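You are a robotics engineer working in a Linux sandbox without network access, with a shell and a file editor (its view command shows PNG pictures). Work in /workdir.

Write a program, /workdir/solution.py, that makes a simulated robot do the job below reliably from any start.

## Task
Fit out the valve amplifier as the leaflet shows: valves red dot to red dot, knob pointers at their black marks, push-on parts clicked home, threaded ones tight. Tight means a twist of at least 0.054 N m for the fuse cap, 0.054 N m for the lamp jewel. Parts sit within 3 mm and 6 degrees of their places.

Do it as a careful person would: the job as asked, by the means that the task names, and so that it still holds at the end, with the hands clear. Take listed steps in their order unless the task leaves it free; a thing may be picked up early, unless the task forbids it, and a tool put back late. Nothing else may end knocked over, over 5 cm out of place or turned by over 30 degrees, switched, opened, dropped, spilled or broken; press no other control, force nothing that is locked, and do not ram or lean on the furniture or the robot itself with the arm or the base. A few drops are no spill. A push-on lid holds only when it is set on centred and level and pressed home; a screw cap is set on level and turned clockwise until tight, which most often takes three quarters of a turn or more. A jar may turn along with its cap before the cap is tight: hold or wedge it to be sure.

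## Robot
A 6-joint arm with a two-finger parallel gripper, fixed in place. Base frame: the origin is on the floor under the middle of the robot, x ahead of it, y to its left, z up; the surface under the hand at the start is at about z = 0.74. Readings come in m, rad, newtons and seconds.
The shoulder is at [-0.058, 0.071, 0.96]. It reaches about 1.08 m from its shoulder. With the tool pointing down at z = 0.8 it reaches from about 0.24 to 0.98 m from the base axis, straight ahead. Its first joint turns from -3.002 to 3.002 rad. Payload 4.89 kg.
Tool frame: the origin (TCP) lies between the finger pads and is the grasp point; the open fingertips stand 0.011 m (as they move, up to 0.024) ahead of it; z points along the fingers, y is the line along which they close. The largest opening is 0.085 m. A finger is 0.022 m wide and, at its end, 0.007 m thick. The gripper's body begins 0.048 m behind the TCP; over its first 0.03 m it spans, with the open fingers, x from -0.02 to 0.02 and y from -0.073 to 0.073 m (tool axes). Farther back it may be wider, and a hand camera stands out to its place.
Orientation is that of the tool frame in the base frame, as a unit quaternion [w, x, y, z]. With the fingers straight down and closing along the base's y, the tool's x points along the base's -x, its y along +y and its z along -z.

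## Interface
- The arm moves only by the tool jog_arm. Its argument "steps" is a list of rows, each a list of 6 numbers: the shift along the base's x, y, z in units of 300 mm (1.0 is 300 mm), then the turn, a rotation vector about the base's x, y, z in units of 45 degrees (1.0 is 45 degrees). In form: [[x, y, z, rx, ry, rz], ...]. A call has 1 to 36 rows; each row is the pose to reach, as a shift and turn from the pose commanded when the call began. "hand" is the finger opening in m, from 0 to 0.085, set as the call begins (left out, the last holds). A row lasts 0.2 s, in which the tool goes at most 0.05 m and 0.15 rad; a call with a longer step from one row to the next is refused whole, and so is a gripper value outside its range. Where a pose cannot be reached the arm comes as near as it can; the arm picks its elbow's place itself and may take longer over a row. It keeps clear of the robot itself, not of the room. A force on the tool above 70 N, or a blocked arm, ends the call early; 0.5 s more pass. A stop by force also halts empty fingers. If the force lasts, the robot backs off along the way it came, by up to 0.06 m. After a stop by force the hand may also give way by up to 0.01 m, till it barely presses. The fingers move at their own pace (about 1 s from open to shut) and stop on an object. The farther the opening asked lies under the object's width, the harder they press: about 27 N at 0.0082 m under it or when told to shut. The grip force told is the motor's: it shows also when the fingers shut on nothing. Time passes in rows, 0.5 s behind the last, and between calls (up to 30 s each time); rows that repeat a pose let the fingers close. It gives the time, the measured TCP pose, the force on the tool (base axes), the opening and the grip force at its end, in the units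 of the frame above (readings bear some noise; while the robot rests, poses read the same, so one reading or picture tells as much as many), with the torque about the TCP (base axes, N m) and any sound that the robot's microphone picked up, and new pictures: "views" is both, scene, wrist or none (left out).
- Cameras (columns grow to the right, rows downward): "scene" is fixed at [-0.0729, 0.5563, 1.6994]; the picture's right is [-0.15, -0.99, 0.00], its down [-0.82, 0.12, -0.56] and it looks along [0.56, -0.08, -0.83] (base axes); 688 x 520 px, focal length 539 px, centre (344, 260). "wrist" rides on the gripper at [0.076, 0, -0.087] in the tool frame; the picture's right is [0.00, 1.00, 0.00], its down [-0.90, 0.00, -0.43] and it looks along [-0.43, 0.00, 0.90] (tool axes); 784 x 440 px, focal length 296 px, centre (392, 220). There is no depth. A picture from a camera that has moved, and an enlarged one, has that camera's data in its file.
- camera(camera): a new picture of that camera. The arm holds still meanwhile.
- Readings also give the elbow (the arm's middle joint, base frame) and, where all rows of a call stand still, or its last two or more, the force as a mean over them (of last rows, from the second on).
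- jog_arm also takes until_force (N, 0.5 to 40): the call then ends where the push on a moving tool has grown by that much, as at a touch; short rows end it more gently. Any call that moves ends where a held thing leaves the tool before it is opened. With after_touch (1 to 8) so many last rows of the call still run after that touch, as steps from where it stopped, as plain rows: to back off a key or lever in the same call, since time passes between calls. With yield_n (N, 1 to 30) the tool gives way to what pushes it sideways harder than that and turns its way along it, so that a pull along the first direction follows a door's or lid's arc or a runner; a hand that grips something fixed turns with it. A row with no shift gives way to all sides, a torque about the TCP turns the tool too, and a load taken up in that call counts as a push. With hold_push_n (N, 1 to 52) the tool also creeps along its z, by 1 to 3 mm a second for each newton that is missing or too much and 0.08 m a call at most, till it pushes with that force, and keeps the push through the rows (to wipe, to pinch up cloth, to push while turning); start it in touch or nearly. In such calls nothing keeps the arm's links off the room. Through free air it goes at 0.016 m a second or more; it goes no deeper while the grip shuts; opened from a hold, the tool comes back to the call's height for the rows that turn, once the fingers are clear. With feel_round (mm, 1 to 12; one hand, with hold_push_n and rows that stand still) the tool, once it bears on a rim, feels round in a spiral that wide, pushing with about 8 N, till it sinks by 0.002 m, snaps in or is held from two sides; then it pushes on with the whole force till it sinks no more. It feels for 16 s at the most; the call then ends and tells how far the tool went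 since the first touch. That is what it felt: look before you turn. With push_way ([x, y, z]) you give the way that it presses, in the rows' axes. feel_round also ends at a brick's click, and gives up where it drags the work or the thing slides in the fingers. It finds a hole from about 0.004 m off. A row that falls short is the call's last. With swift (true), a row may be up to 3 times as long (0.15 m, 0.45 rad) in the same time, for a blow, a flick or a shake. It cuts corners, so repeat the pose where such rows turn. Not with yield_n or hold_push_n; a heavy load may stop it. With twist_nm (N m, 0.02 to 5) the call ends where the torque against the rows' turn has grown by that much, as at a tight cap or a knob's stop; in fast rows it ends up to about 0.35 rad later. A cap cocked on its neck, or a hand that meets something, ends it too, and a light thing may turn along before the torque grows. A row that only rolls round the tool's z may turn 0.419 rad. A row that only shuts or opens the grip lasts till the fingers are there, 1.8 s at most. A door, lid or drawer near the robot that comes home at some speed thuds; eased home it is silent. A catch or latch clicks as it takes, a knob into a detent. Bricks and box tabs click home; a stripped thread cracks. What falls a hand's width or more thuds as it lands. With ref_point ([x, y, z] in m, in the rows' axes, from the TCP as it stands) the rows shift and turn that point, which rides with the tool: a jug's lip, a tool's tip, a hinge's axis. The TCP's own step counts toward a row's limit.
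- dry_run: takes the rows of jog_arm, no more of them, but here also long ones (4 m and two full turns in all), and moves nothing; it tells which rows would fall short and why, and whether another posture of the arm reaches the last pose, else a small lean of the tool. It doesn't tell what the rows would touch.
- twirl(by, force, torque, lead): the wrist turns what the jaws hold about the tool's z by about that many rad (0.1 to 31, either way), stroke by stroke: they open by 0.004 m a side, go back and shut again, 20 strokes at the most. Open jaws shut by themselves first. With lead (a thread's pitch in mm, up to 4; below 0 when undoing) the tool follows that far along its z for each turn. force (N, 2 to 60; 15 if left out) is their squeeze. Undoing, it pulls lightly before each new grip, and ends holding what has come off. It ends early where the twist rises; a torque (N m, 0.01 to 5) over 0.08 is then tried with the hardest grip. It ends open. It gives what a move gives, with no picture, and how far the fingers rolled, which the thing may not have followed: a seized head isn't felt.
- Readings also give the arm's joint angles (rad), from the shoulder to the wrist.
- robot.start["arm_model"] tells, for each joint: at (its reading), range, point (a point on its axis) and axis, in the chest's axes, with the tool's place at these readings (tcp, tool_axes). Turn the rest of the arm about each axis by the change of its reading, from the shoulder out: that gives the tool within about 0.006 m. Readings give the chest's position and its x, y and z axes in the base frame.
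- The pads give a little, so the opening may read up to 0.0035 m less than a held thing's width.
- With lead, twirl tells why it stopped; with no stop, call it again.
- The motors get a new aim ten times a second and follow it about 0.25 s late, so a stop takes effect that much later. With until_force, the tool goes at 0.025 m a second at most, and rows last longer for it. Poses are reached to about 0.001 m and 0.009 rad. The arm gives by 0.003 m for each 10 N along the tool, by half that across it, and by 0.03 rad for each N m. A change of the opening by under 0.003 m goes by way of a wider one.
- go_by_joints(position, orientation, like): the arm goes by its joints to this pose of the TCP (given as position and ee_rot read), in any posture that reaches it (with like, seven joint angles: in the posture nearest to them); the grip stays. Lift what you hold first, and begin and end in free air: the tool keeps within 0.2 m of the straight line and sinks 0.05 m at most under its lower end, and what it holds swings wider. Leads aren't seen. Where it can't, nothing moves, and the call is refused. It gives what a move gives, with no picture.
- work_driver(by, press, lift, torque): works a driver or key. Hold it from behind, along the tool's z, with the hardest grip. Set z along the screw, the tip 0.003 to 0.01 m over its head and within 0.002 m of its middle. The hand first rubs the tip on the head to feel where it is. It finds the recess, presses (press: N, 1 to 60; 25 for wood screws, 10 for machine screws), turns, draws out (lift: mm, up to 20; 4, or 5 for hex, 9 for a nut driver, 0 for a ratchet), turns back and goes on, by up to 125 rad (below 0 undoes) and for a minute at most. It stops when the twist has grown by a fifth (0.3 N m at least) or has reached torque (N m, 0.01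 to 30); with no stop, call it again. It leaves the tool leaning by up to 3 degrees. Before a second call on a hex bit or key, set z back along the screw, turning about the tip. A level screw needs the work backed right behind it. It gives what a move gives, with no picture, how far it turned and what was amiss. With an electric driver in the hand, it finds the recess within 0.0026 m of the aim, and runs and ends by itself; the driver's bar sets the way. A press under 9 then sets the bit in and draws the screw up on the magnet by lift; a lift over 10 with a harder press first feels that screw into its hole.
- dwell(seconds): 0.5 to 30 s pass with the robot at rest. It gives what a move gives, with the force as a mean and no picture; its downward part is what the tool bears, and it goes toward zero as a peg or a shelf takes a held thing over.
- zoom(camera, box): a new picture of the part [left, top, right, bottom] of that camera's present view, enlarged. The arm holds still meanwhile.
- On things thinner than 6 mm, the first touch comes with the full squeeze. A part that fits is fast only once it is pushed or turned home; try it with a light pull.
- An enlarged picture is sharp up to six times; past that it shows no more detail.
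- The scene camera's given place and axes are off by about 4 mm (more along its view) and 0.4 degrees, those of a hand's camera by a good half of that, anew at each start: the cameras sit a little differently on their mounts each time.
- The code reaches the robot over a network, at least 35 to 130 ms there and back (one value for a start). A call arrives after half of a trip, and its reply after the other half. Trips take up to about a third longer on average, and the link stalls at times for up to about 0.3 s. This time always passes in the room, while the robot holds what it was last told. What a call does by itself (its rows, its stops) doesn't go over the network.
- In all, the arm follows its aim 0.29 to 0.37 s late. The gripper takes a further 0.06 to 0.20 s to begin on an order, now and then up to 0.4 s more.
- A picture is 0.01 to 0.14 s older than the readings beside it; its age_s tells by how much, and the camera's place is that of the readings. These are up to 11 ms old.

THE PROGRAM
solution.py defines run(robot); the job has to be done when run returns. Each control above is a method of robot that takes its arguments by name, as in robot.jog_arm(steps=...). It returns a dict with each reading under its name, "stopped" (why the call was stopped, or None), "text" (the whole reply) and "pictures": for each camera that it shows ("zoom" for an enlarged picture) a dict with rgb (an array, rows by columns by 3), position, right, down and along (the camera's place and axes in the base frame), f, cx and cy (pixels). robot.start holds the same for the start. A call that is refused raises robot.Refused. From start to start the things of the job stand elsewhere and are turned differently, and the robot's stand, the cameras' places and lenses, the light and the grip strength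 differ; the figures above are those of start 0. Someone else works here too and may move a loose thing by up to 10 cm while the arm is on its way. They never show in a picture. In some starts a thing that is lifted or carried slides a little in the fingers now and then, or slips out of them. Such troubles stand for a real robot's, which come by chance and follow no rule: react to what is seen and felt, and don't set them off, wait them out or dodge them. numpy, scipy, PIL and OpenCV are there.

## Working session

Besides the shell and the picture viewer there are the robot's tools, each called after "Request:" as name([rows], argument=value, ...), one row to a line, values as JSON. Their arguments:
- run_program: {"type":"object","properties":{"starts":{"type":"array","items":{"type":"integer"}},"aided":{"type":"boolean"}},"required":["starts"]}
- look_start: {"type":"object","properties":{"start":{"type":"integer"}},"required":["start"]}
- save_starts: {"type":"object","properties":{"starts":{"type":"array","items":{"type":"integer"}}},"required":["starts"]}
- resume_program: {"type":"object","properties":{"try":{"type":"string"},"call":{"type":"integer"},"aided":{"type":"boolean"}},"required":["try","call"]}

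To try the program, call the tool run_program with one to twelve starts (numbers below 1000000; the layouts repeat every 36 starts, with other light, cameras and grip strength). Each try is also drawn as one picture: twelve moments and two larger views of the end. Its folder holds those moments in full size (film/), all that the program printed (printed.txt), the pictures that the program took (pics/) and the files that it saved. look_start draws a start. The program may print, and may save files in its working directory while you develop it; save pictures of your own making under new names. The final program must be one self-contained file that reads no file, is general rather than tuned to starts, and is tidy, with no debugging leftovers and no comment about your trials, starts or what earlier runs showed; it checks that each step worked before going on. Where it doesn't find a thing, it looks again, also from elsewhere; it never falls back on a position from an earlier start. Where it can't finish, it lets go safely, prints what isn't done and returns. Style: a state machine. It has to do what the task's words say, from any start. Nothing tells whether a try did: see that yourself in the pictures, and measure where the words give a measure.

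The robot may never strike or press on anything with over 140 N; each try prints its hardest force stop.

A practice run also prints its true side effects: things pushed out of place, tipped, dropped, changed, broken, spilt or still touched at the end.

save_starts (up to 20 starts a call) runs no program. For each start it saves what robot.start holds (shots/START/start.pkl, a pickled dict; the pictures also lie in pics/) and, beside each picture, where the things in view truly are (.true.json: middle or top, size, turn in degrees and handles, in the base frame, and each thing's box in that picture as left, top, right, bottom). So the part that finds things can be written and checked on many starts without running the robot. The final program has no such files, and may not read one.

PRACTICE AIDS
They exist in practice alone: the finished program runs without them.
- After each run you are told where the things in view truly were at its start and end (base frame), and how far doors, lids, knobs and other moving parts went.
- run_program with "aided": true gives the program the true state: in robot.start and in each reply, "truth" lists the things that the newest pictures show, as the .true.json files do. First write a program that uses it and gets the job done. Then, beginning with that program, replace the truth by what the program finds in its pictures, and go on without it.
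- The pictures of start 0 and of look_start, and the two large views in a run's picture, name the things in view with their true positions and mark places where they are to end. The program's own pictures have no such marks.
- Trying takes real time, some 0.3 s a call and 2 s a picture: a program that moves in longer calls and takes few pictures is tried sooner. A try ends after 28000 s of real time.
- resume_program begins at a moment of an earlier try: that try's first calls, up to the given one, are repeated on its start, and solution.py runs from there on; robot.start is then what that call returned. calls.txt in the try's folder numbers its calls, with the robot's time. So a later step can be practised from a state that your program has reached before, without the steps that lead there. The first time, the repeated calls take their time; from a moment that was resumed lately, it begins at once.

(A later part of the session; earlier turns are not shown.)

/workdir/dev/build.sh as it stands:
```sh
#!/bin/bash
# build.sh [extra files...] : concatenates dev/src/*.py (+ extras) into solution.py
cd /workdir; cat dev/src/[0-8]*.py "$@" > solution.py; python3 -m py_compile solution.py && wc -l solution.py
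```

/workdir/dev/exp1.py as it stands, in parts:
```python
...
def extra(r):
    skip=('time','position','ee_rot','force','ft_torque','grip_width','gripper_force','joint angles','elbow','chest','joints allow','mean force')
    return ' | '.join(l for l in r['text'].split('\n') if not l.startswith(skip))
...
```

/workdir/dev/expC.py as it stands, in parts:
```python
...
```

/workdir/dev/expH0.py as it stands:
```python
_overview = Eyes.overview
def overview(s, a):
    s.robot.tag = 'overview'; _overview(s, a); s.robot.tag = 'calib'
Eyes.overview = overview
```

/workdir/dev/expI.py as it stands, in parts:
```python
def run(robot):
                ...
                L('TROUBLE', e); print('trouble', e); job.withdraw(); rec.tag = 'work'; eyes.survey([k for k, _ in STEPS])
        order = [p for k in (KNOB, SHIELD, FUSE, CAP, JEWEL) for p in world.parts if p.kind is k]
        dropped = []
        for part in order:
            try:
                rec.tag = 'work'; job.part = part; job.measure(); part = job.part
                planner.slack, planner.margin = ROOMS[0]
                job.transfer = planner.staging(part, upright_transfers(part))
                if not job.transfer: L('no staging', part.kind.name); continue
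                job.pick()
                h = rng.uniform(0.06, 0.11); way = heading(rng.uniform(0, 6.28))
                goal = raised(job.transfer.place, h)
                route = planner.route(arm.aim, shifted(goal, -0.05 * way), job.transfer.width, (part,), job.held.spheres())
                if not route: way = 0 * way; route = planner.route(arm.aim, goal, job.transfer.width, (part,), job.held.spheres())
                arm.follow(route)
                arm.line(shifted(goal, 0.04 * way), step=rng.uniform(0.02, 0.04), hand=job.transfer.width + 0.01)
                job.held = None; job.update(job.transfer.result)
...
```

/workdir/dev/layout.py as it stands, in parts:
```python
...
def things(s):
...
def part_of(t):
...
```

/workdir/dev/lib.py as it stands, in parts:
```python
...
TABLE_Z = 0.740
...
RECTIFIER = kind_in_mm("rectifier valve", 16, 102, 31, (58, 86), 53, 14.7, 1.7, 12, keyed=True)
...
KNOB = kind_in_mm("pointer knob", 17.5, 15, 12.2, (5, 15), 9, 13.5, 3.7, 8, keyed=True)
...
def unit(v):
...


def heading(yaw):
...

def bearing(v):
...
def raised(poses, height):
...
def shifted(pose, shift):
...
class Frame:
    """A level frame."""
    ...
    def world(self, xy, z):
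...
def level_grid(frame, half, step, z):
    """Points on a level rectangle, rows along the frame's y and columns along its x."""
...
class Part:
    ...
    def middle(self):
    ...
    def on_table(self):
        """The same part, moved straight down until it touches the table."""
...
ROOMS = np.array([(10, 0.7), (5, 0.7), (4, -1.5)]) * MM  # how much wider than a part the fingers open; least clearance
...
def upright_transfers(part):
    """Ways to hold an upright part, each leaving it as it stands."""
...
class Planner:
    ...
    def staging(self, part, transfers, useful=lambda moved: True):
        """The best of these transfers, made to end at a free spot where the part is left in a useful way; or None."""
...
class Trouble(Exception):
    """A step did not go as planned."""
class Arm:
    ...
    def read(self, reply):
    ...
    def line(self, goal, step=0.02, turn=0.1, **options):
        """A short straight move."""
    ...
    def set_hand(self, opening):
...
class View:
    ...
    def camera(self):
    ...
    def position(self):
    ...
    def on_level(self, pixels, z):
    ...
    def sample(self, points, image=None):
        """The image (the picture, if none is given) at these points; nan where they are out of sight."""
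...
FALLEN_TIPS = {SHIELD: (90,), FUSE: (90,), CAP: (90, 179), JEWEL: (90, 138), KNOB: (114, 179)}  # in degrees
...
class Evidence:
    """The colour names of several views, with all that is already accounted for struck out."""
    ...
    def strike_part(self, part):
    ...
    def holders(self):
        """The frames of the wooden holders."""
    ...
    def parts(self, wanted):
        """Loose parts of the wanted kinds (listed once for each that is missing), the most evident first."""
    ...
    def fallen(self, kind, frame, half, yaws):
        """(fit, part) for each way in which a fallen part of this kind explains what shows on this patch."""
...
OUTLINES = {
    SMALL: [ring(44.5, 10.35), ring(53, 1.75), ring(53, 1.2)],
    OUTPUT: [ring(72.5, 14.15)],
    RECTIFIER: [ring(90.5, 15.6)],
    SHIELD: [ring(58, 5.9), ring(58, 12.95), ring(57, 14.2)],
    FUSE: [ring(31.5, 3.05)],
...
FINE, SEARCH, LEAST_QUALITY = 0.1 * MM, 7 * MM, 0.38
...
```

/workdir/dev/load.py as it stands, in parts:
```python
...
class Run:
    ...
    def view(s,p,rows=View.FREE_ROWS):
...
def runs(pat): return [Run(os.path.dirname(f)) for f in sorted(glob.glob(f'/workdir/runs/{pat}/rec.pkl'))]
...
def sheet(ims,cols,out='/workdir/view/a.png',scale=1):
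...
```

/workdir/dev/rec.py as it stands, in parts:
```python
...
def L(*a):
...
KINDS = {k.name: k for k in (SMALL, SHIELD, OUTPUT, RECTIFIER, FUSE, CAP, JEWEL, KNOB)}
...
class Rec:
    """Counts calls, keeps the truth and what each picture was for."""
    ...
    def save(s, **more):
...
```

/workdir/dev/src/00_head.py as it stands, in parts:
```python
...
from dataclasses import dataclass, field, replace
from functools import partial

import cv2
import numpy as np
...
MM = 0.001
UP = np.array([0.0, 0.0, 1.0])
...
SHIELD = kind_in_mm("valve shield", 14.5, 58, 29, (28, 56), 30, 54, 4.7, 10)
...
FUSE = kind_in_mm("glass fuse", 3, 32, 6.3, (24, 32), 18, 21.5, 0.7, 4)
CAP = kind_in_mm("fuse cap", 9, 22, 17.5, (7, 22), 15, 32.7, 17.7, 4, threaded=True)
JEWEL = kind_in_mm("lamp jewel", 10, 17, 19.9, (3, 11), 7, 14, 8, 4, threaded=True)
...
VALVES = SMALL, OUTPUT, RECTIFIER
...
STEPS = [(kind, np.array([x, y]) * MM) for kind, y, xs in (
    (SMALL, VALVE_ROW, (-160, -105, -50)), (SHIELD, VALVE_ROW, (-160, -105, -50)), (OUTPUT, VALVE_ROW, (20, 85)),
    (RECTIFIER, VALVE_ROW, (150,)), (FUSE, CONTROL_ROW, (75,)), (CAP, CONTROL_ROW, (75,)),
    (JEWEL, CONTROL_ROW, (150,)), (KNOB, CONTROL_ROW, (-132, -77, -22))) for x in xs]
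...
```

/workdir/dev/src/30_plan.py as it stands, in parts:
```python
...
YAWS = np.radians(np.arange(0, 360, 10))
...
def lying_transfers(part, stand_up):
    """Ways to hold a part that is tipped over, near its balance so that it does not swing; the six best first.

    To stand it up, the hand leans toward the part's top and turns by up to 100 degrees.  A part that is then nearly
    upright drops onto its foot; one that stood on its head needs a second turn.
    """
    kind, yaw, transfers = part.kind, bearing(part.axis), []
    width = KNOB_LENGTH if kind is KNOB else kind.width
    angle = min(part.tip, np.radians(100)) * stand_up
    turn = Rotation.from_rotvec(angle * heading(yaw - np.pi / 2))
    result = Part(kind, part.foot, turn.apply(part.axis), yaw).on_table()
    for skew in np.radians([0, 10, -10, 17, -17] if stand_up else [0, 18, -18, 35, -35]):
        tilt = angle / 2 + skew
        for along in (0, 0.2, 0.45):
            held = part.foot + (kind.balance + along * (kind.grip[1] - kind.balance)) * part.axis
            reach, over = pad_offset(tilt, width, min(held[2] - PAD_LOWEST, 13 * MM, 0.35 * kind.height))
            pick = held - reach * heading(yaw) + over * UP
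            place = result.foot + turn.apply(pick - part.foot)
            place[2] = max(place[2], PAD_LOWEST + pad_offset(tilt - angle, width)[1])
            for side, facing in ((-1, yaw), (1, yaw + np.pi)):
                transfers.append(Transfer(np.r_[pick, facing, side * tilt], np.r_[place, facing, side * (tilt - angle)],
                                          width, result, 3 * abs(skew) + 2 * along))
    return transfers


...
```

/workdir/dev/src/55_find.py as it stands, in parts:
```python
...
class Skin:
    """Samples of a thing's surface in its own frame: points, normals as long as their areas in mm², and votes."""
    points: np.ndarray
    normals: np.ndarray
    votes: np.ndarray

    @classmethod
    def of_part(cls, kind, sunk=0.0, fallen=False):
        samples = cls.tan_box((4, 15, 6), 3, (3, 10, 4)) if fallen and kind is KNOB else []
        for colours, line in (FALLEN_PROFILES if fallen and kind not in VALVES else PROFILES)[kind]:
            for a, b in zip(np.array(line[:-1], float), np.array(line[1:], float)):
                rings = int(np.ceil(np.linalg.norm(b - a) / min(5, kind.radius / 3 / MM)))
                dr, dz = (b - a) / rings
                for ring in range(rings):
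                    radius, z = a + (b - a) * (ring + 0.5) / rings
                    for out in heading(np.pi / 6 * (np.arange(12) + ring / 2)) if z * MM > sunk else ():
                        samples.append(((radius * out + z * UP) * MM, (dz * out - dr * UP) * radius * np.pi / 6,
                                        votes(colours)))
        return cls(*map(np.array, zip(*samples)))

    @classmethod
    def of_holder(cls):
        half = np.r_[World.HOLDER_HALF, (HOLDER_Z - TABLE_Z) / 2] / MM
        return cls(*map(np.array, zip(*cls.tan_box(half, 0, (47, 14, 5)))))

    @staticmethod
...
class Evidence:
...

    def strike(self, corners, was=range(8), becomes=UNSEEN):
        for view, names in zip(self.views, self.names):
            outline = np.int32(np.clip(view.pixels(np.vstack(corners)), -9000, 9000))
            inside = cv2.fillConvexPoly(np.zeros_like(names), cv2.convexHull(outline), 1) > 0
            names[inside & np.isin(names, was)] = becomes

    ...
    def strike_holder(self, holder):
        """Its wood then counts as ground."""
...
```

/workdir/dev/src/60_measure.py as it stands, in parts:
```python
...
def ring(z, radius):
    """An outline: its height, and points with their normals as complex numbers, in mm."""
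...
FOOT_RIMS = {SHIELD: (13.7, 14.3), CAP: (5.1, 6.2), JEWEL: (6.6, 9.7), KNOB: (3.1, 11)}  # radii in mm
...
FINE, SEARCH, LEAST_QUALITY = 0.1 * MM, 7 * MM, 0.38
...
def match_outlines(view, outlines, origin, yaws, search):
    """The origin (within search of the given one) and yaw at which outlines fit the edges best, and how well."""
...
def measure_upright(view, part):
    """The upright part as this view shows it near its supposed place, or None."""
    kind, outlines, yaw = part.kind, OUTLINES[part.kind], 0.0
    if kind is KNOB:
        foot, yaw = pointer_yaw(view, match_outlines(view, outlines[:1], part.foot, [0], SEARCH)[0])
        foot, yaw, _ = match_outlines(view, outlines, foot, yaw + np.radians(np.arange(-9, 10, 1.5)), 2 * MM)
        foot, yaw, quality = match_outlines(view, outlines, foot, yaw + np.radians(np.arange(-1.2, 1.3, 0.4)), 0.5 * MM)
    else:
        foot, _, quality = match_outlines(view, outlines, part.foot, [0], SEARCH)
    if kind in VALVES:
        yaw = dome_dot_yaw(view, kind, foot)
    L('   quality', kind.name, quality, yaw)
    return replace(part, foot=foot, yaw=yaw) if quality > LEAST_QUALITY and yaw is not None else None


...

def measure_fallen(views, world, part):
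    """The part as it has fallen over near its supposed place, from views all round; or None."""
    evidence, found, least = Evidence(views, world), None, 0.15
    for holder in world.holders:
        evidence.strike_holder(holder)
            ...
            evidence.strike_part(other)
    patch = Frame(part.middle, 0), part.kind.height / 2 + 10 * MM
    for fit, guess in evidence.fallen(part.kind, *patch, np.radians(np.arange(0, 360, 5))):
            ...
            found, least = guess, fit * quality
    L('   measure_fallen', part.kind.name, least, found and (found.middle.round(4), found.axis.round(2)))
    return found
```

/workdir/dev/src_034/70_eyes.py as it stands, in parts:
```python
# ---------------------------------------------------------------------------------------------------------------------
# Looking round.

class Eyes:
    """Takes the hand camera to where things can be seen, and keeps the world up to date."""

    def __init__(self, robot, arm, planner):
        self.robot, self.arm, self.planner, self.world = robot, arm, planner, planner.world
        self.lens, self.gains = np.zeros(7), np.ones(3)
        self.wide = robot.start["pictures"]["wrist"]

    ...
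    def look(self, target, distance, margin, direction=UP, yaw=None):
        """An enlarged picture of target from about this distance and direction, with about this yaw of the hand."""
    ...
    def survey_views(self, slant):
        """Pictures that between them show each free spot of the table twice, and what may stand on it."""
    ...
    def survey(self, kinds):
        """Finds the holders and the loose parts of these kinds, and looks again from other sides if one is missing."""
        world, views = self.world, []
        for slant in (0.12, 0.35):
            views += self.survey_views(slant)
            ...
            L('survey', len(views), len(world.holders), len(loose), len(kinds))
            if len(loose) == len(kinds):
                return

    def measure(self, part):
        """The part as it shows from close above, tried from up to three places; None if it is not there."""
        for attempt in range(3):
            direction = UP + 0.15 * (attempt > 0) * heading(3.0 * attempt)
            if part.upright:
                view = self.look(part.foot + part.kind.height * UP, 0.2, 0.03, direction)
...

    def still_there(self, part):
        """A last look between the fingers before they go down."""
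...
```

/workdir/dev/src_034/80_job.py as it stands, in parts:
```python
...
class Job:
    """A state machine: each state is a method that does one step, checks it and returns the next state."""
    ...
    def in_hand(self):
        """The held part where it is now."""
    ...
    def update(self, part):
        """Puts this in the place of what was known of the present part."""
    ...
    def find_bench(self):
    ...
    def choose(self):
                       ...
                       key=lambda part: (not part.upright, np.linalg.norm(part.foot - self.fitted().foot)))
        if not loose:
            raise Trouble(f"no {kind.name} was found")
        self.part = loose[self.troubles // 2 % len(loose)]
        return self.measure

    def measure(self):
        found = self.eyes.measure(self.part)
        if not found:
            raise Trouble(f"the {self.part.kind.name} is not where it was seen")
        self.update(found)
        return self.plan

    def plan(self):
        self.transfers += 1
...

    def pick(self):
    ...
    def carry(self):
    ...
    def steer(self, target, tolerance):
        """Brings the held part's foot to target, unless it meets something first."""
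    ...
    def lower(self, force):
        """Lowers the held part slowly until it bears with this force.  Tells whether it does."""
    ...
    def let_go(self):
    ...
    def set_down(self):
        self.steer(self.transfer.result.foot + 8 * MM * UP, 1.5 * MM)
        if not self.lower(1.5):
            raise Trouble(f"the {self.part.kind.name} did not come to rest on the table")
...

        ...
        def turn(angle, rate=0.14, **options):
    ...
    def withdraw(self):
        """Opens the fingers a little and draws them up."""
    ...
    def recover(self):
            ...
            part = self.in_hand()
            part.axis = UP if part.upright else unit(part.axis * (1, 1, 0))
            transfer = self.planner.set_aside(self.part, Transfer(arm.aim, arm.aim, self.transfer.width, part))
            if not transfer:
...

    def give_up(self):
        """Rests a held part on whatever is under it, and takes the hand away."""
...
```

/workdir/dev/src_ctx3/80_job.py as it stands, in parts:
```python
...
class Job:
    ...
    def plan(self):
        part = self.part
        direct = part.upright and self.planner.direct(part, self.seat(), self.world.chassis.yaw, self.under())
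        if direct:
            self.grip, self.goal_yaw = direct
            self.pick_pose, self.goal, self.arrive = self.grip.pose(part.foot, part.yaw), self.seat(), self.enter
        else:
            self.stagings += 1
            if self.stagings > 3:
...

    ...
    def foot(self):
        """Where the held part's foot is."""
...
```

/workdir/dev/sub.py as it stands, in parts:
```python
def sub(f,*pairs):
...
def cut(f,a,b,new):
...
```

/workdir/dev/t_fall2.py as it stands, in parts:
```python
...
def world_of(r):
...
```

View /workdir/view/a.png

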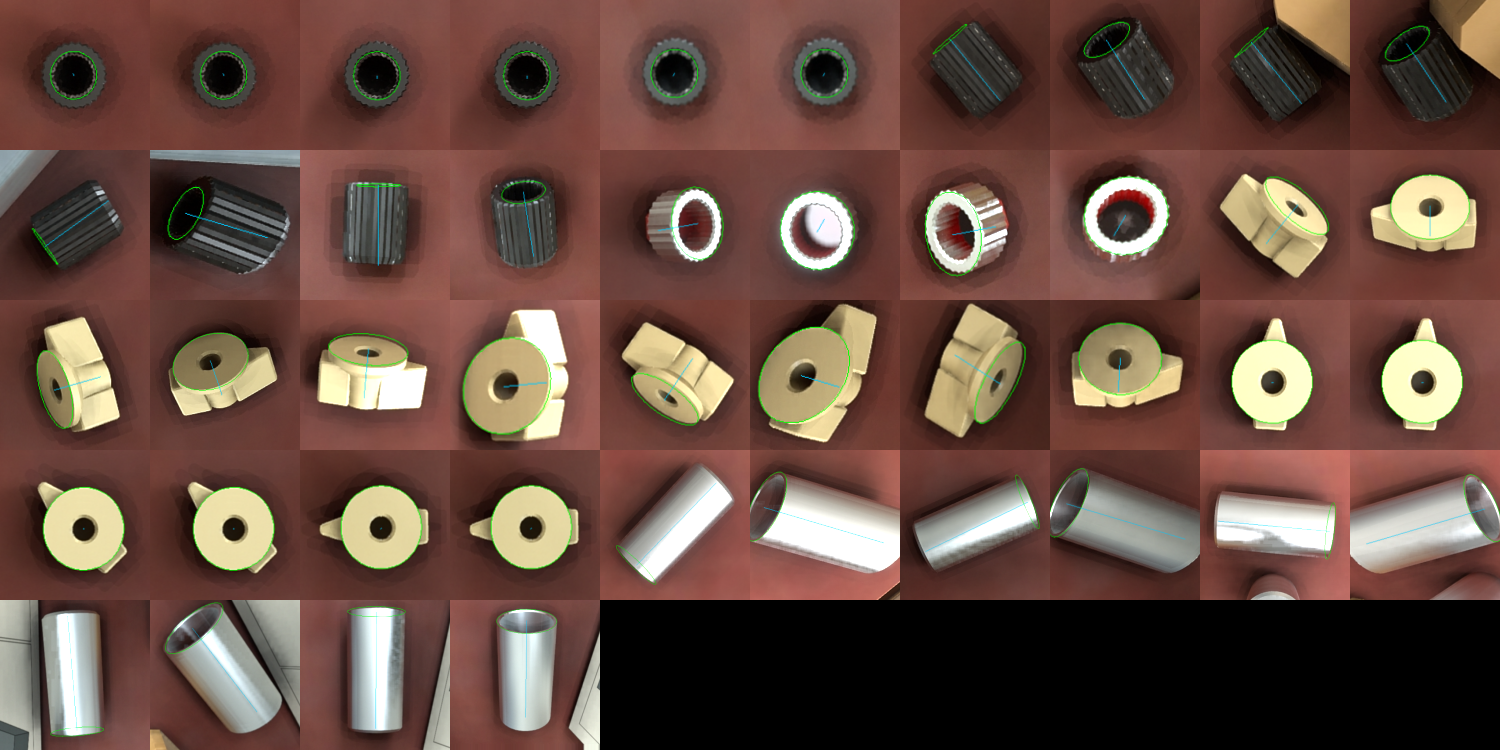

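```bash
cd /workdir/dev; python3 - <<'E'
from sub import *
sub('src/60_measure.py','''found and (found.middle.round(4), found.axis.round(2)))
    return found
''','''found and (found.middle.round(4), found.axis.round(2)))
    return found and (measure_upright(views[0], Part(part.kind, found.middle).on_table()) or found)
''','"""The part as it has fallen over near its supposed place, from views all round; or None."""','"""The part as it has come to rest near its supposed place, from a view from above and some all round; or None."""',
'''    L('   quality', kind.name, quality, yaw)
    return replace(part, foot=foot, yaw=yaw) if quality > LEAST_QUALITY and yaw is not None else None
''','''    least = LEAST_QUALITY * (1.4 if kind in (SHIELD, FUSE, JEWEL) else 1)
    if kind is CAP:  # on its head it looks much the same, but for its bore
        least = max(least, match_outlines(view, [ring(CAP.height / MM, FOOT_RIMS[CAP][0])], foot, [0], 3 * MM)[2])
    L('   quality', kind.name, quality, yaw, least)
    return replace(part, foot=foot, yaw=yaw) if quality > least and yaw is not None else None
''')
sub('src/70_eyes.py','''            if len(loose) == len(kinds):
                return
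''','''            if len(loose) == len(kinds):
                return
        for kind in FALLEN_TIPS:
            if kinds.count(kind) > sum(part.kind is kind for part in loose):
                guesses = sorted(evidence.fallen(kind, world.table, world.table_half, YAWS[::2]), key=itemgetter(0))
                world.parts += [part for _, part in guesses[-1:]]
                L('   survey fallen', kind.name, [(s, p.middle) for s, p in guesses[-1:]])
''','''    def still_there(''','''    def measure_all_round(self, part):
        """The same for a part that may have fallen over."""
        sides = heading(bearing(part.axis) + np.arange(4) * np.pi / 2)
        views = [self.look(part.middle, 0.22, 0.03 + part.kind.height / 2, way) for way in (UP, *(UP + 0.65 * sides))]
        return measure_fallen(views, self.world, part)

    def still_there(''')
sub('src/00_head.py','from functools import partial\n','from functools import partial\nfrom operator import itemgetter\n')
sub('src/80_job.py','''        found = self.eyes.measure(self.part)
        if not found:
            raise Trouble(f"the {self.part.kind.name} is not where it was seen")
''','''        part = self.part
        found = self.eyes.measure(part) if part.upright or part.kind in VALVES else None
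        if not found and part.kind in FALLEN_TIPS and not self.at_seat:
            found = self.eyes.measure_all_round(part)
        if not found:
            raise Trouble(f"the {part.kind.name} is not where it was seen")
''','''        self.steer(self.transfer.result.foot + 8 * MM * UP, 1.5 * MM)
''','''        self.arm.line(raised(self.transfer.place, 8 * MM), step=4 * MM, hold=2, until_force=4)
''','''            part.axis = UP if part.upright else unit(part.axis * (1, 1, 0))
''','''            if part.upright or part.kind in VALVES:
                part.axis = UP if part.upright else unit(part.axis * (1, 1, 0))
''')
sub('src/30_plan.py','''    result = Part(kind, part.foot, turn.apply(part.axis), yaw).on_table()
''','''    released = Part(kind, part.foot, turn.apply(part.axis), yaw).on_table()
    result = replace(released, axis=UP).on_table() if released.tip < np.pi / 4 else released
''','place = result.foot + turn','place = released.foot + turn')
E
cat > t_fall5.py <<'E'
from t_fall2 import *
for r in runs('035*'):
    w=world_of(r); V=r.views('survey1'); t0=time.time()
    ev=Evidence(V,w); w.holders=ev.holders(); kinds=[k for k,_ in STEPS]; P=ev.parts(kinds); S=[None]*len(P); t1=time.time()
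    for kind in FALLEN_TIPS:
        if kinds.count(kind)>sum(p.kind is kind for p in P):
            g=sorted(ev.fallen(kind,w.table,w.table_half,YAWS[::2]),key=itemgetter(0))
            if g: P.append(g[-1][1]); S.append((round(g[-1][0],2),max([round(s,2) for s,p in g if np.linalg.norm(p.middle-g[-1][1].middle)>.04],default=0))); ev.strike_part(g[-1][1])
    T=[t for t in r.things(('survey1',)) if t['name'] in KINDS]; print(r.path[-4:],f'{t1-t0:.0f}s {time.time()-t1:.0f}s',end=': ')
    for t in T:
        d=[(np.linalg.norm((p.middle-t['centre'])[:2]),i) for i,p in enumerate(P) if p.kind.name==t['name']]
        e,i=min(d,default=(9,0))
        if t['tilt']>15 or e>.005: print(t['name'][-6:],t['tilt'],'MISSED' if e>.02 else f"{e*1000:.0f}mm tip{np.degrees(P[i].tip):.0f} {S[i] and tuple(map(float,S[i]))}",end='; ')
    for p,s in zip(P,S):
        e,t=min((np.linalg.norm((p.middle-t['centre'])[:2]),t['name']) for t in T)
        if e>.02 or t!=p.kind.name: print('FALSE',p.kind.name,p.middle.round(3),s,'near',t,round(e*1000),end='; ')
    print()
E
python3 t_fall5.py
```

```text
rt10 8s 5s: s fuse 90 0mm tip90 (0.46, 0.0);  valve 91 1mm tip90 None; r knob 114 2mm tip0 None; r knob 180 5mm tip0 None; r knob 180 5mm tip0 None; se cap 88 5mm tip0 None;  jewel 138 4mm tip138 (0.57, 0.0); 
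art2 9s 3s: s fuse 90 1mm tip90 (0.62, 0.56); shield 90 MISSED;  valve 0 MISSED; r knob 114 4mm tip0 None; se cap 88 1mm tip0 None; FALSE output valve [0.58  0.542 0.756] None near valve shield 24; 
t236 10s 8s:  valve 90 1mm tip90 None; r knob 0 MISSED; se cap 88 2mm tip0 None;  jewel 138 2mm tip138 (0.64, 0.47); s fuse 90 1mm tip90 (0.75, 0.36); 
rt24 8s 6s: r knob 0 5mm tip0 None; se cap 88 MISSED; s fuse 90 MISSED; FALSE glass fuse [-0.019  0.653  0.756] None near valve shield 139; FALSE fuse cap [0.642 0.285 0.749] (np.float64(0.33), 0) near output valve 114; 
rt26 9s 6s: s fuse 90 1mm tip90 (0.58, 0.46); shield 90 MISSED;  valve 0 MISSED; r knob 114 6mm tip0 None; r knob 114 4mm tip0 None; r knob 114 3mm tip0 None; se cap 180 2mm tip90 (0.44, 0.0); FALSE output valve [0.149 0.672 0.756] None near valve shield 25; 
t295 10s 6s: s fuse 90 0mm tip90 (0.71, 0.31);  valve 90 0mm tip90 None; se cap 180 1mm tip0 None; 
art4 10s 7s: shield 90 MISSED;  valve 0 MISSED; r knob 180 4mm tip0 None; se cap 88 3mm tip0 None; s fuse 90 1mm tip90 (0.63, 0.38); FALSE small valve [ 0.687 -0.146  0.75 ] None near valve shield 4; 
t776 16s 0s: shield 90 15mm tip0 None; shield 90 MISSED;  valve 90 2mm tip90 None; se cap 180 2mm tip0 None; s fuse 90 MISSED; FALSE valve shield [ 0.61  -0.316  0.769] None near valve shield 23; FALSE glass fuse [ 0.662 -0.581  0.756] None near fuse cap 161; 
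```

```bash
cd /workdir/dev; cat > t_cap2.py <<'E'
from t_fall2 import *
ims=[]
for r in runs('035*'):
    for p in r.pics:
        if p['tag']!='work' or p['cam']!='zoom': continue
        ts=[t for t in p['truth'] if t['name']=='fuse cap' and t['tilt']<5]
        if not ts: continue
        v=r.view(p); c=np.array(ts[0]['centre']); foot=np.r_[c[:2],TABLE_Z]
        if v.rgb.shape[0]<50 or np.linalg.norm(v.on_level(np.array(v.rgb.shape[1::-1])/2,0.76)[:2]-c[:2])>.012 or v.position[2]<.94: continue
        f,_,q=match_outlines(v,OUTLINES[CAP],foot,[0],SEARCH); LINES.clear(); measure_upright(v,Part(CAP,foot))
        print(r.path[-4:],round(float(q),2),'least %.2f'%LINES[-1][-1],' '.join('%.2f'%match_outlines(v,[ring(22,x)],f,[0],.5*MM)[2] for x in np.arange(7,9.2,.2)))
        ims.append(v.sample(level_grid(Frame(f,0),.012,.0001,TABLE_Z+.022))*1.6)
sheet(ims,6)
E
python3 t_cap2.py
```

```text
rt10 0.65 least 0.38 0.29 0.36 0.63 0.63 0.36 0.36 0.36 0.24 0.34 0.34 0.34
art2 0.57 least 0.38 0.27 0.34 0.57 0.52 0.25 0.30 0.26 0.18 0.27 0.27 0.28
t236 0.69 least 0.38 0.30 0.39 0.66 0.71 0.42 0.36 0.34 0.23 0.28 0.27 0.29
rt24 0.52 least 0.38 0.26 0.33 0.49 0.50 0.28 0.34 0.34 0.30 0.47 0.39 0.35
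rt26 0.64 least 0.38 0.27 0.36 0.60 0.63 0.36 0.41 0.37 0.29 0.40 0.37 0.33
t295 0.47 least 0.38 0.24 0.28 0.45 0.43 0.21 0.29 0.25 0.18 0.38 0.37 0.32
art4 0.59 least 0.38 0.27 0.33 0.56 0.56 0.30 0.36 0.37 0.26 0.38 0.39 0.36
t776 0.67 least 0.38 0.32 0.40 0.64 0.70 0.50 0.37 0.35 0.26 0.27 0.29 0.29
```

```bash
cd /workdir/dev; python3 - <<'E'
from sub import *
cut('src/70_eyes.py','        for kind in FALLEN_TIPS:','    def measure(','''
    def search(self, kind, lost):
        """Looks all over the table for a part that is lost and may have fallen over.  Gives it measured, or None."""
        world, views, tried = self.world, [], []
        for slant in SURVEY_SLANTS:
            views += self.survey_views(slant)
            evidence = Evidence.apart_from_known(views, world, lost)
            fallen = sorted(evidence.fallen(kind, world.table, world.table_half, YAWS[::2]), key=itemgetter(0))
            guesses = evidence.parts([kind])
            for _, guess in reversed(fallen):
                if len(guesses) < 3 and all(np.linalg.norm(guess.middle - other) > 30 * MM for other in tried):
                    guesses.append(guess)
                    tried.append(guess.middle)
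            L('   search', [g.middle.round(3) for g in guesses])
            for guess in guesses:
                found = self.measure(guess, lost)
                if found:
                    return found
        return None

''')
cut('src/70_eyes.py','    def measure_all_round','    def still_there','')
sub('src/70_eyes.py','for slant in (0.12, 0.35):','for slant in SURVEY_SLANTS:','''# Looking round.

''','''# Looking round.

SURVEY_SLANTS = 0.12, 0.35


''','''    def measure(self, part):
        """The part as it shows from close above, tried from up to three places; None if it is not there."""
''','''    def measure(self, part, lost=None):
        """The part as it shows from close by, tried from several places; None if it is not there."""
        if part.kind in FALLEN_TIPS and not part.upright:
            ways = UP, *(UP + 0.65 * heading(bearing(part.axis) + np.arange(4) * np.pi / 2))
            views = [self.look(part.middle, 0.23, 0.03 + part.kind.height / 2, way) for way in ways]
            return measure_fallen(Evidence.apart_from_known(views, self.world, lost or part), part)
''')
cut('src/60_measure.py','def measure_fallen','    patch = Frame','''def measure_fallen(evidence, part):
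    """The part as it has come to rest near its supposed place, from a view from above and some all round; or None."""
    views, found, least = evidence.views, None, 0.15
''')
sub('src/55_find.py','''    def strike(self''','''    @classmethod
    def apart_from_known(cls, views, world, lost):
        """The evidence for one lost part."""
        evidence = cls(views, world)
        for holder in world.holders:
            evidence.strike_holder(holder)
        for part in world.parts:
            if part is not lost:
                evidence.strike_part(part)
        return evidence

    def strike(self''')
cut('src/80_job.py','''        if not loose:''','    def plan(','''        self.part = loose[self.troubles // 2 % len(loose)] if loose else None
        return self.measure if loose else self.search

    def measure(self):
        found = self.eyes.measure(self.part)
        if not found:
            return self.search
        self.update(found)
        return self.plan

    def search(self):
        """Looks for a part that is not where it should be.  For a valve a new survey does that."""
        kind, self.at_seat = self.todo[0][0], False
        found = kind in FALLEN_TIPS and self.eyes.search(kind, self.part)
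        if not found:
            raise Trouble(f"the {kind.name} was not found")
        self.update(found)
        self.surveyed = True
        return self.plan

''')
sub('src/80_job.py','''            return self.measure
        return self.choose
''','''            return self.measure
        return self.search if was_held and self.part.kind in FALLEN_TIPS else self.choose
''')
E
cat > expJ.py <<'E'
def run(robot):
    rec = Rec(robot); job = Job(rec); world, arm, eyes, planner = job.world, job.arm, job.eyes, job.planner
    if 'truth' not in robot.start: return job.run()
    rng = np.random.default_rng(int(abs(robot.start['position'][0]) * 1e4 + robot.start['pictures']['wrist']['rgb'].sum()))
    def truth(kind, near):
        ts = [t for t in rec.truth if t['name'] == kind.name]
        return min(ts, key=lambda t: np.linalg.norm((np.array(t['centre']) - near)[:2])) if ts else None
    def machine(state, done):
        job.troubles = job.transfers = 0
        while state and not done(state):
            try:
                L('STATE', state.__name__, job.part and job.part.kind.name, 't', rec.t, 'call', rec.n); rec.tag = state.__name__
                if state == job.plan:
                    t = truth(job.part.kind, job.part.middle); L('  seen', job.part.middle, np.degrees(job.part.tip), t); print(t and t['tilt'], end=' ')
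                state = state()
            except (Trouble, robot.Refused) as e:
                L('TROUBLE', e); print('T', end=' '); job.troubles += 1; job.surveyed = False
                state = job.recover if job.troubles < 3 else job.give_up()
        return state
    try:
        job.find_bench(); rec.tag = 'survey0'
        eyes.survey([k for k, _ in STEPS]); job.surveyed = True
        def focus(kind): job.todo = sorted(STEPS, key=lambda s: s[0] is not kind)
        for part in [p for p in world.parts if p.kind is RECTIFIER and not p.upright]:
            job.part = part; focus(RECTIFIER); k = 0; print('rect', end=' ')
            while k < 12 and rec.t < 520:
                if not machine(job.measure, lambda s: s == job.set_down and job.transfer.result.upright): break
                while True:
                    arm.line(raised(job.transfer.place, 8 * MM), step=4 * MM, hold=2, until_force=4); job.lower(1.5); w = arm.width
                    if k % 2: arm.set_hand(w - 0.5 * MM); L('  eased', w, arm.width, rec.last['gripper_force'])
                    arm.set_hand(job.transfer.width + planner.slack); rec.tag = 'rect'; rec.camera(camera='wrist')
                    t = truth(RECTIFIER, arm.position); L('RELEASE', k % 2, job.transfer.place[4], t and (t['tilt'], t['yaw'], t['centre']), job.in_hand().middle); k += 1
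                    if not t or t['tilt'] > 3 or k >= 12: break
                    arm.set_hand(0); arm.line(raised(arm.aim, 30 * MM))
                job.let_go(); rec.camera(camera='wrist'); t = truth(RECTIFIER, arm.position)
                if t: job.update(part_of(t))
        for kind in rng.permutation([KNOB, SHIELD, FUSE, CAP, JEWEL]):
            if rec.t > 1250: break
            try:
                part = min((p for p in world.parts if p.kind is kind), key=lambda p: abs(np.linalg.norm(p.foot[:2]) - 0.65)); focus(kind)
                rec.tag = 'work'; job.part = part; job.at_seat = False; job.measure(); part = job.part; print('|', kind.name[-6:], end=' ')
                planner.slack, planner.margin = ROOMS[0]
                ts = [t for t in upright_transfers(part) if abs(t.pick[4]) > 0.8 and (kind is not KNOB or t.width > 0.02)]
                ts = [replace(t, place=np.r_[t.place[:2], TABLE_Z + 0.035, t.place[3], -t.place[4]]) for t in ts]
                job.transfer = planner.staging(part, ts)
                lay = job.transfer is not None
                job.transfer = job.transfer or planner.staging(part, upright_transfers(part))
                if not job.transfer: L('no staging', kind.name); continue
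                job.pick(); job.carry()
                if lay: arm.line(job.transfer.place); arm.set_hand(job.transfer.width + 0.012)
                else: arm.line(shifted(arm.aim, 0.05 * heading(rng.uniform(0, 6.28)) + 0.02 * UP), step=0.03, hand=job.transfer.width + 0.012)
                arm.line(raised(arm.aim, 0.07))
                end = machine(job.recover, lambda s: s == job.next_step if kind is FUSE else s == job.plan and job.part.upright)
                print('ok' if end else 'FAIL', end=' ')
            except (Trouble, robot.Refused) as e:
                L('TROUBLE', e); print('setup trouble', end=' '); job.withdraw(); eyes.survey([k for k, _ in STEPS])
    except Exception:
        L(traceback.format_exc()); print(traceback.format_exc()[-300:])
    rec.save(lens=job.eyes.lens, chassis=world.chassis and (world.chassis.origin, world.chassis.yaw), table=world.table and (world.table.origin, world.table.yaw, world.table_half), base=world.kinematics.shoulder)
E
cat > t_fall5.py <<'E'
from t_fall2 import *
exec(open('expH0.py').read().split('def seen')[0])
for r in runs('035*'):
    w=world_of(r); V=r.views('survey1'); T=[t for t in r.things(('survey1',)) if t['name'] in KINDS]; w.parts=[part_of(t) for t in T]
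    print(r.path[-4:],end=': ')
    for t,lost in zip(T,w.parts):
        if t['tilt']<15 or lost.kind in VALVES: continue
        t0=time.time(); ev=Evidence.apart_from_known(V,w,lost)
        F=sorted(ev.fallen(lost.kind,w.table,w.table_half,YAWS[::2]),key=itemgetter(0)); tried=[]; o=[]
        for s,g in reversed(F):
            if all(np.linalg.norm(g.middle-x)>.03 for x in tried): tried.append(g.middle); o.append(f"{s:.2f}@{np.linalg.norm((g.middle-t['centre'])[:2])*1000:.0f}")
        print(t['name'][-5:],t['tilt'],*o[:3],f'({time.time()-t0:.0f}s)',end='; ')
    print()
E
python3 t_fall5.py; sed -n 1,200p plan_test.py | head -50
```

```text
from layout import *
import time
def load_of(part,pose):
    s=part.spheres(); return np.c_[(s[:,:3]-pose[:3])@tool_axes(pose),s[:,3]]
for s in map(int,sys.argv[1:]):
    w=world(s%36); P=Planner(w); out=[]; t0=time.time(); rng=np.random.default_rng(s)
    if s>=36:
        w.table.origin=w.table.origin+rng.normal(0,0.003,3)*(1,1,0); w.table_half=w.table_half+rng.normal(0,0.003,2)
        for p in [p for p in w.parts if p.foot[2]<0.742 or not p.upright]:
            if rng.uniform()<0.35:
                for _ in range(50):
                    q=replace(p,foot=p.foot+heading(rng.uniform(0,7))*rng.uniform(0.04,0.1),yaw=p.yaw+rng.normal(0,0.4))
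                    if p.kind in VALVES and rng.uniform()<0.3: q=replace(q,foot=np.r_[q.foot[:2],0.74+p.kind.radius],axis=heading(rng.uniform(0,7)))
                    sp=q.spheres()
                    if w.gap(sp[:,:3],sp[:,3],(p,)).min()>0.018 and np.all(abs(w.table.local(sp[:,:3]))<w.table_half-0.03): p.foot,p.yaw,p.axis=q.foot,q.yaw,q.axis; break
    at=P.viewpoint(w.chassis.origin,0.4,UP,0,0.04,0.1); minc=1
    def go(goal,opening,what,skip=(),load=None):
        global at,minc
        if goal is None: out.append('NOVIEW:'+what); return
        t=time.time(); r=P.route(at,goal,opening,skip,load)
        if r is None: out.append('NOROUTE:'+what)
        else:
            c=w.path_clearance([w.kinematics.unwound(at)[0],*r],opening,skip,load)
            if c<0.003: out.append('tight:%s:%.1f'%(what,c*1000))
        if time.time()-t>2: out.append('slow:%s:%.0f'%(what,time.time()-t))
        at=goal
    def look(target,d,dirn=UP): go(P.viewpoint(target,d,unit(dirn),at[3],0.04,0.1),0.04,'look')
    for kind,xy in STEPS:
        fitted=Part(kind,w.chassis.world(xy,DECK_Z+kind.seat),UP,w.chassis.yaw,True)
        look(w.chassis.world((-0.005,-0.03),DECK_Z),0.3,UP+0.25*heading(w.chassis.yaw-np.pi/2))
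        c=[p for p in w.parts if p.kind is kind and not p.fitted]
        tag=kind.name.split()[0][:2]+kind.name.split()[1][:1]
        if not c: out.append('('+tag+')'); w.parts.append(fitted); continue
        p=min(c,key=lambda part: (not part.upright, np.linalg.norm(part.foot - fitted.foot)+rng.uniform(0,0.2)*(s>=36)))
        for k in range(5):
            look(p.foot+p.axis*kind.height if p.upright else p.middle,0.2)
            t=P.next_transfer(p,fitted)
            if t is None: out.append(tag+':NOPLAN'+str((p.upright,p.foot.round(3).tolist(),w.table.local(p.foot).round(3).tolist()))); w.parts.remove(p); w.parts.append(fitted); break
            # rigid consistency
            a=(p.foot-t.pick[:3])@tool_axes(t.pick); b=(t.result.foot-t.place[:3])@tool_axes(t.place); assert abs(a-b).max()<1e-6,(a,b)
            assert abs(p.axis@tool_axes(t.pick)-t.result.axis@tool_axes(t.place)).max()<1e-6
            go(raised(t.pick,rise_for(p)),t.width+P.slack,'hover'+tag)
            go(raised(t.place,rise_for(t.result)),t.width,'carry'+tag,(p,),load_of(p,t.pick))
            if not t.result.fitted: out.append(tag+(':stage' if p.upright else ':stand' if t.result.upright else ':FLAT'))
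            elif t.pick[4] or t.width!=kind.width: out.append(tag+':%d'%round(np.degrees(t.pick[4]))+('L' if t.width!=kind.width else ''))
            was=p; w.parts.remove(p); p=t.result; w.parts.append(p)
            if p.fitted: break
            if not was.upright: p.yaw=rng.uniform(0,7)
        else: out.append('LOOP')
        if kind.keyed: look(fitted.foot+kind.height*UP,0.2)
Traceback (most recent call last):
  File "/workdir/dev/t_fall5.py", line 4, in <module>
    w=world_of(r); V=r.views('survey1'); T=[t for t in r.things(('survey1',)) if t['name'] in KINDS]; w.parts=[part_of(t) for t in T]
                                                                                                               ^^^^^^^
NameError: name 'part_of' is not defined
```

```bash
cd /workdir/dev; head -3 expH0.py; sed -i "s/open('expH0.py').read().split('def seen')\[0\]/open('expC.py').read().split('_survey =')[0]/" t_fall5.py; python3 t_fall5.py
```

```text
_overview = Eyes.overview
def overview(s, a):
    s.robot.tag = 'overview'; _overview(s, a); s.robot.tag = 'calib'
rt10:  fuse 90 0.46@0 (11s);  knob 114 0.94@680 0.94@131 (9s);  knob 180 0.94@645 0.94@132 (8s);  knob 180 0.94@675 0.94@210 (9s); e cap 88 0.64@2 (8s); jewel 138 0.57@4 (7s); 
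art2:  fuse 90 0.62@1 (10s); hield 90 0.63@1 (5s);  knob 114 0.94@478 0.94@443 0.93@405 (9s); e cap 88 0.75@1 (7s); 
t236: e cap 88 0.76@1 (7s); jewel 138 0.64@2 (6s);  fuse 90 0.75@1 (9s); 
rt24: e cap 88 0.33@1026 (10s);  fuse 90 0.75@1 (14s); 
rt26:  fuse 90 0.58@1 (11s); hield 90 0.69@1 (6s);  knob 114 0.94@212 0.85@213 (9s);  knob 114 0.94@521 0.85@511 (10s);  knob 114 0.94@784 0.85@774 (9s); e cap 180 0.44@2 (8s); 
t295:  fuse 90 0.71@0 (13s); e cap 180 0.43@123 0.38@2 (9s); 
art4: hield 90 0.65@2 (7s);  knob 180 0.92@221 0.92@130 0.90@645 (11s); e cap 88 0.78@0 (9s);  fuse 90 0.63@1 (12s); 
t776: hield 90 0.62@3 (6s); hield 90 0.59@1 (6s); e cap 180 0.50@2 (8s);  fuse 90 0.78@1 (10s); 
```

```bash
cd /workdir/dev; (timeout 500 python3 plan_test.py $(seq 0 17) > /tmp/p1.txt 2>&1 & timeout 500 python3 plan_test.py $(seq 18 35) > /tmp/p2.txt 2>&1; wait); cat /tmp/p1.txt /tmp/p2.txt | cut -c1-210
```

```text
0 3s smv:8 smv:8 vas:8 pok:-8 pok:16 (pok)
1 3s rev:stand (glf) pok:stage pok:-8
2 3s smv:8 smv:8 vas:8 (glf) pok:-32
3 3s rev:stand (glf) pok:8
4 3s smv:-8 ouv:16 (glf) fuc:-24 pok:stage
5 4s (glf) pok:stage pok:16
6 3s ouv:8 rev:stand fuc:16 (pok)
7 3s smv:16 smv:stand vas:16 rev:stand (glf) pok:stage pok:-32
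8 3s ouv:-40 (glf) pok:stage pok:8
9 3s ouv:8 (glf) fuc:-16 pok:-24
10 3s rev:stand pok:-16
11 3s rev:FLAT rev:stand (glf) pok:-24
12 3s (glf) pok:-16
13 4s smv:8 vas:8 rev:stand (glf) pok:stage pok:16
14 3s smv:8 vas:8 pok:-8
15 3s smv:-8 vas:8 rev:stand (glf) fuc:16 pok:stage pok:16 pok:stage
16 3s (glf) pok:stage pok:8
17 3s vas:8 rev:stand (glf) pok:stage
18 2s (glf) (laj) (pok)
19 3s (glf) fuc:24 laj:16 pok:24
20 3s smv:8 vas:8 vas:8 rev:FLAT rev:stand (glf) (laj) pok:-24 pok:stage pok:-8 pok:-8
21 3s smv:8 smv:-8 (glf) (pok)
22 3s ouv:8 rev:16 (glf) fuc:8 laj:40 pok:8
23 3s vas:16 (glf)
24 3s ouv:-16 (glf) pok:8
25 3s rev:stand (glf) (laj) pok:stage pok:8 (pok)
26 3s vas:8 ouv:8 (glf) pok:-8 pok:16 tight:hoverpok:2.2 tight:carrypok:2.2 pok:32
27 3s smv:8 ouv:8 (glf) fuc:8 laj:8
28 2s (glf) (fuc) (laj) (pok)
29 3s smv:8 (glf) (fuc) laj:8 pok:8
30 3s (glf) pok:stage
31 2s (glf) fuc:16 (laj)
32 3s vas:8 rev:FLAT rev:stand (glf) pok:8 pok:stage pok:stage pok:16
33 3s smv:16 ouv:16 rev:24 (glf) fuc:16 laj:48 pok:stage
34 3s ouv:8 rev:stand rev:24 laj:24
35 3s rev:stand (glf) tight:hoverpok:2.3 tight:carrypok:2.3 pok:32
```

```bash
cd /workdir/dev; sed -i "s/    w.holders=\[Frame.*/    w.holders=Evidence(r.views('survey0'),w).holders()/" t_fall2.py; sed -i "s/or lost.kind in VALVES/or lost.kind is not KNOB/" t_fall5.py; python3 t_fall5.py; cd ..; python3 - <<'E'
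s=open('dev/expC.py').read().split('_survey =')[0]
print('part_of' in open('dev/rec.py').read())
E
dev/build.sh dev/rec.py dev/expH0.py dev/expJ.py
```

```text
rt10:  knob 114 0.91@1 (5s);  knob 180 0.76@1 (5s);  knob 180 0.82@4 (5s); 
art2:  knob 114 0.86@1 (3s); 
t236: 
rt24: 
rt26:  knob 114 0.63@2 (4s);  knob 114 0.87@1 (4s);  knob 114 0.86@1 (4s); 
t295: 
art4:  knob 180 0.53@4 (6s); 
t776: 
True
2015 solution.py
```

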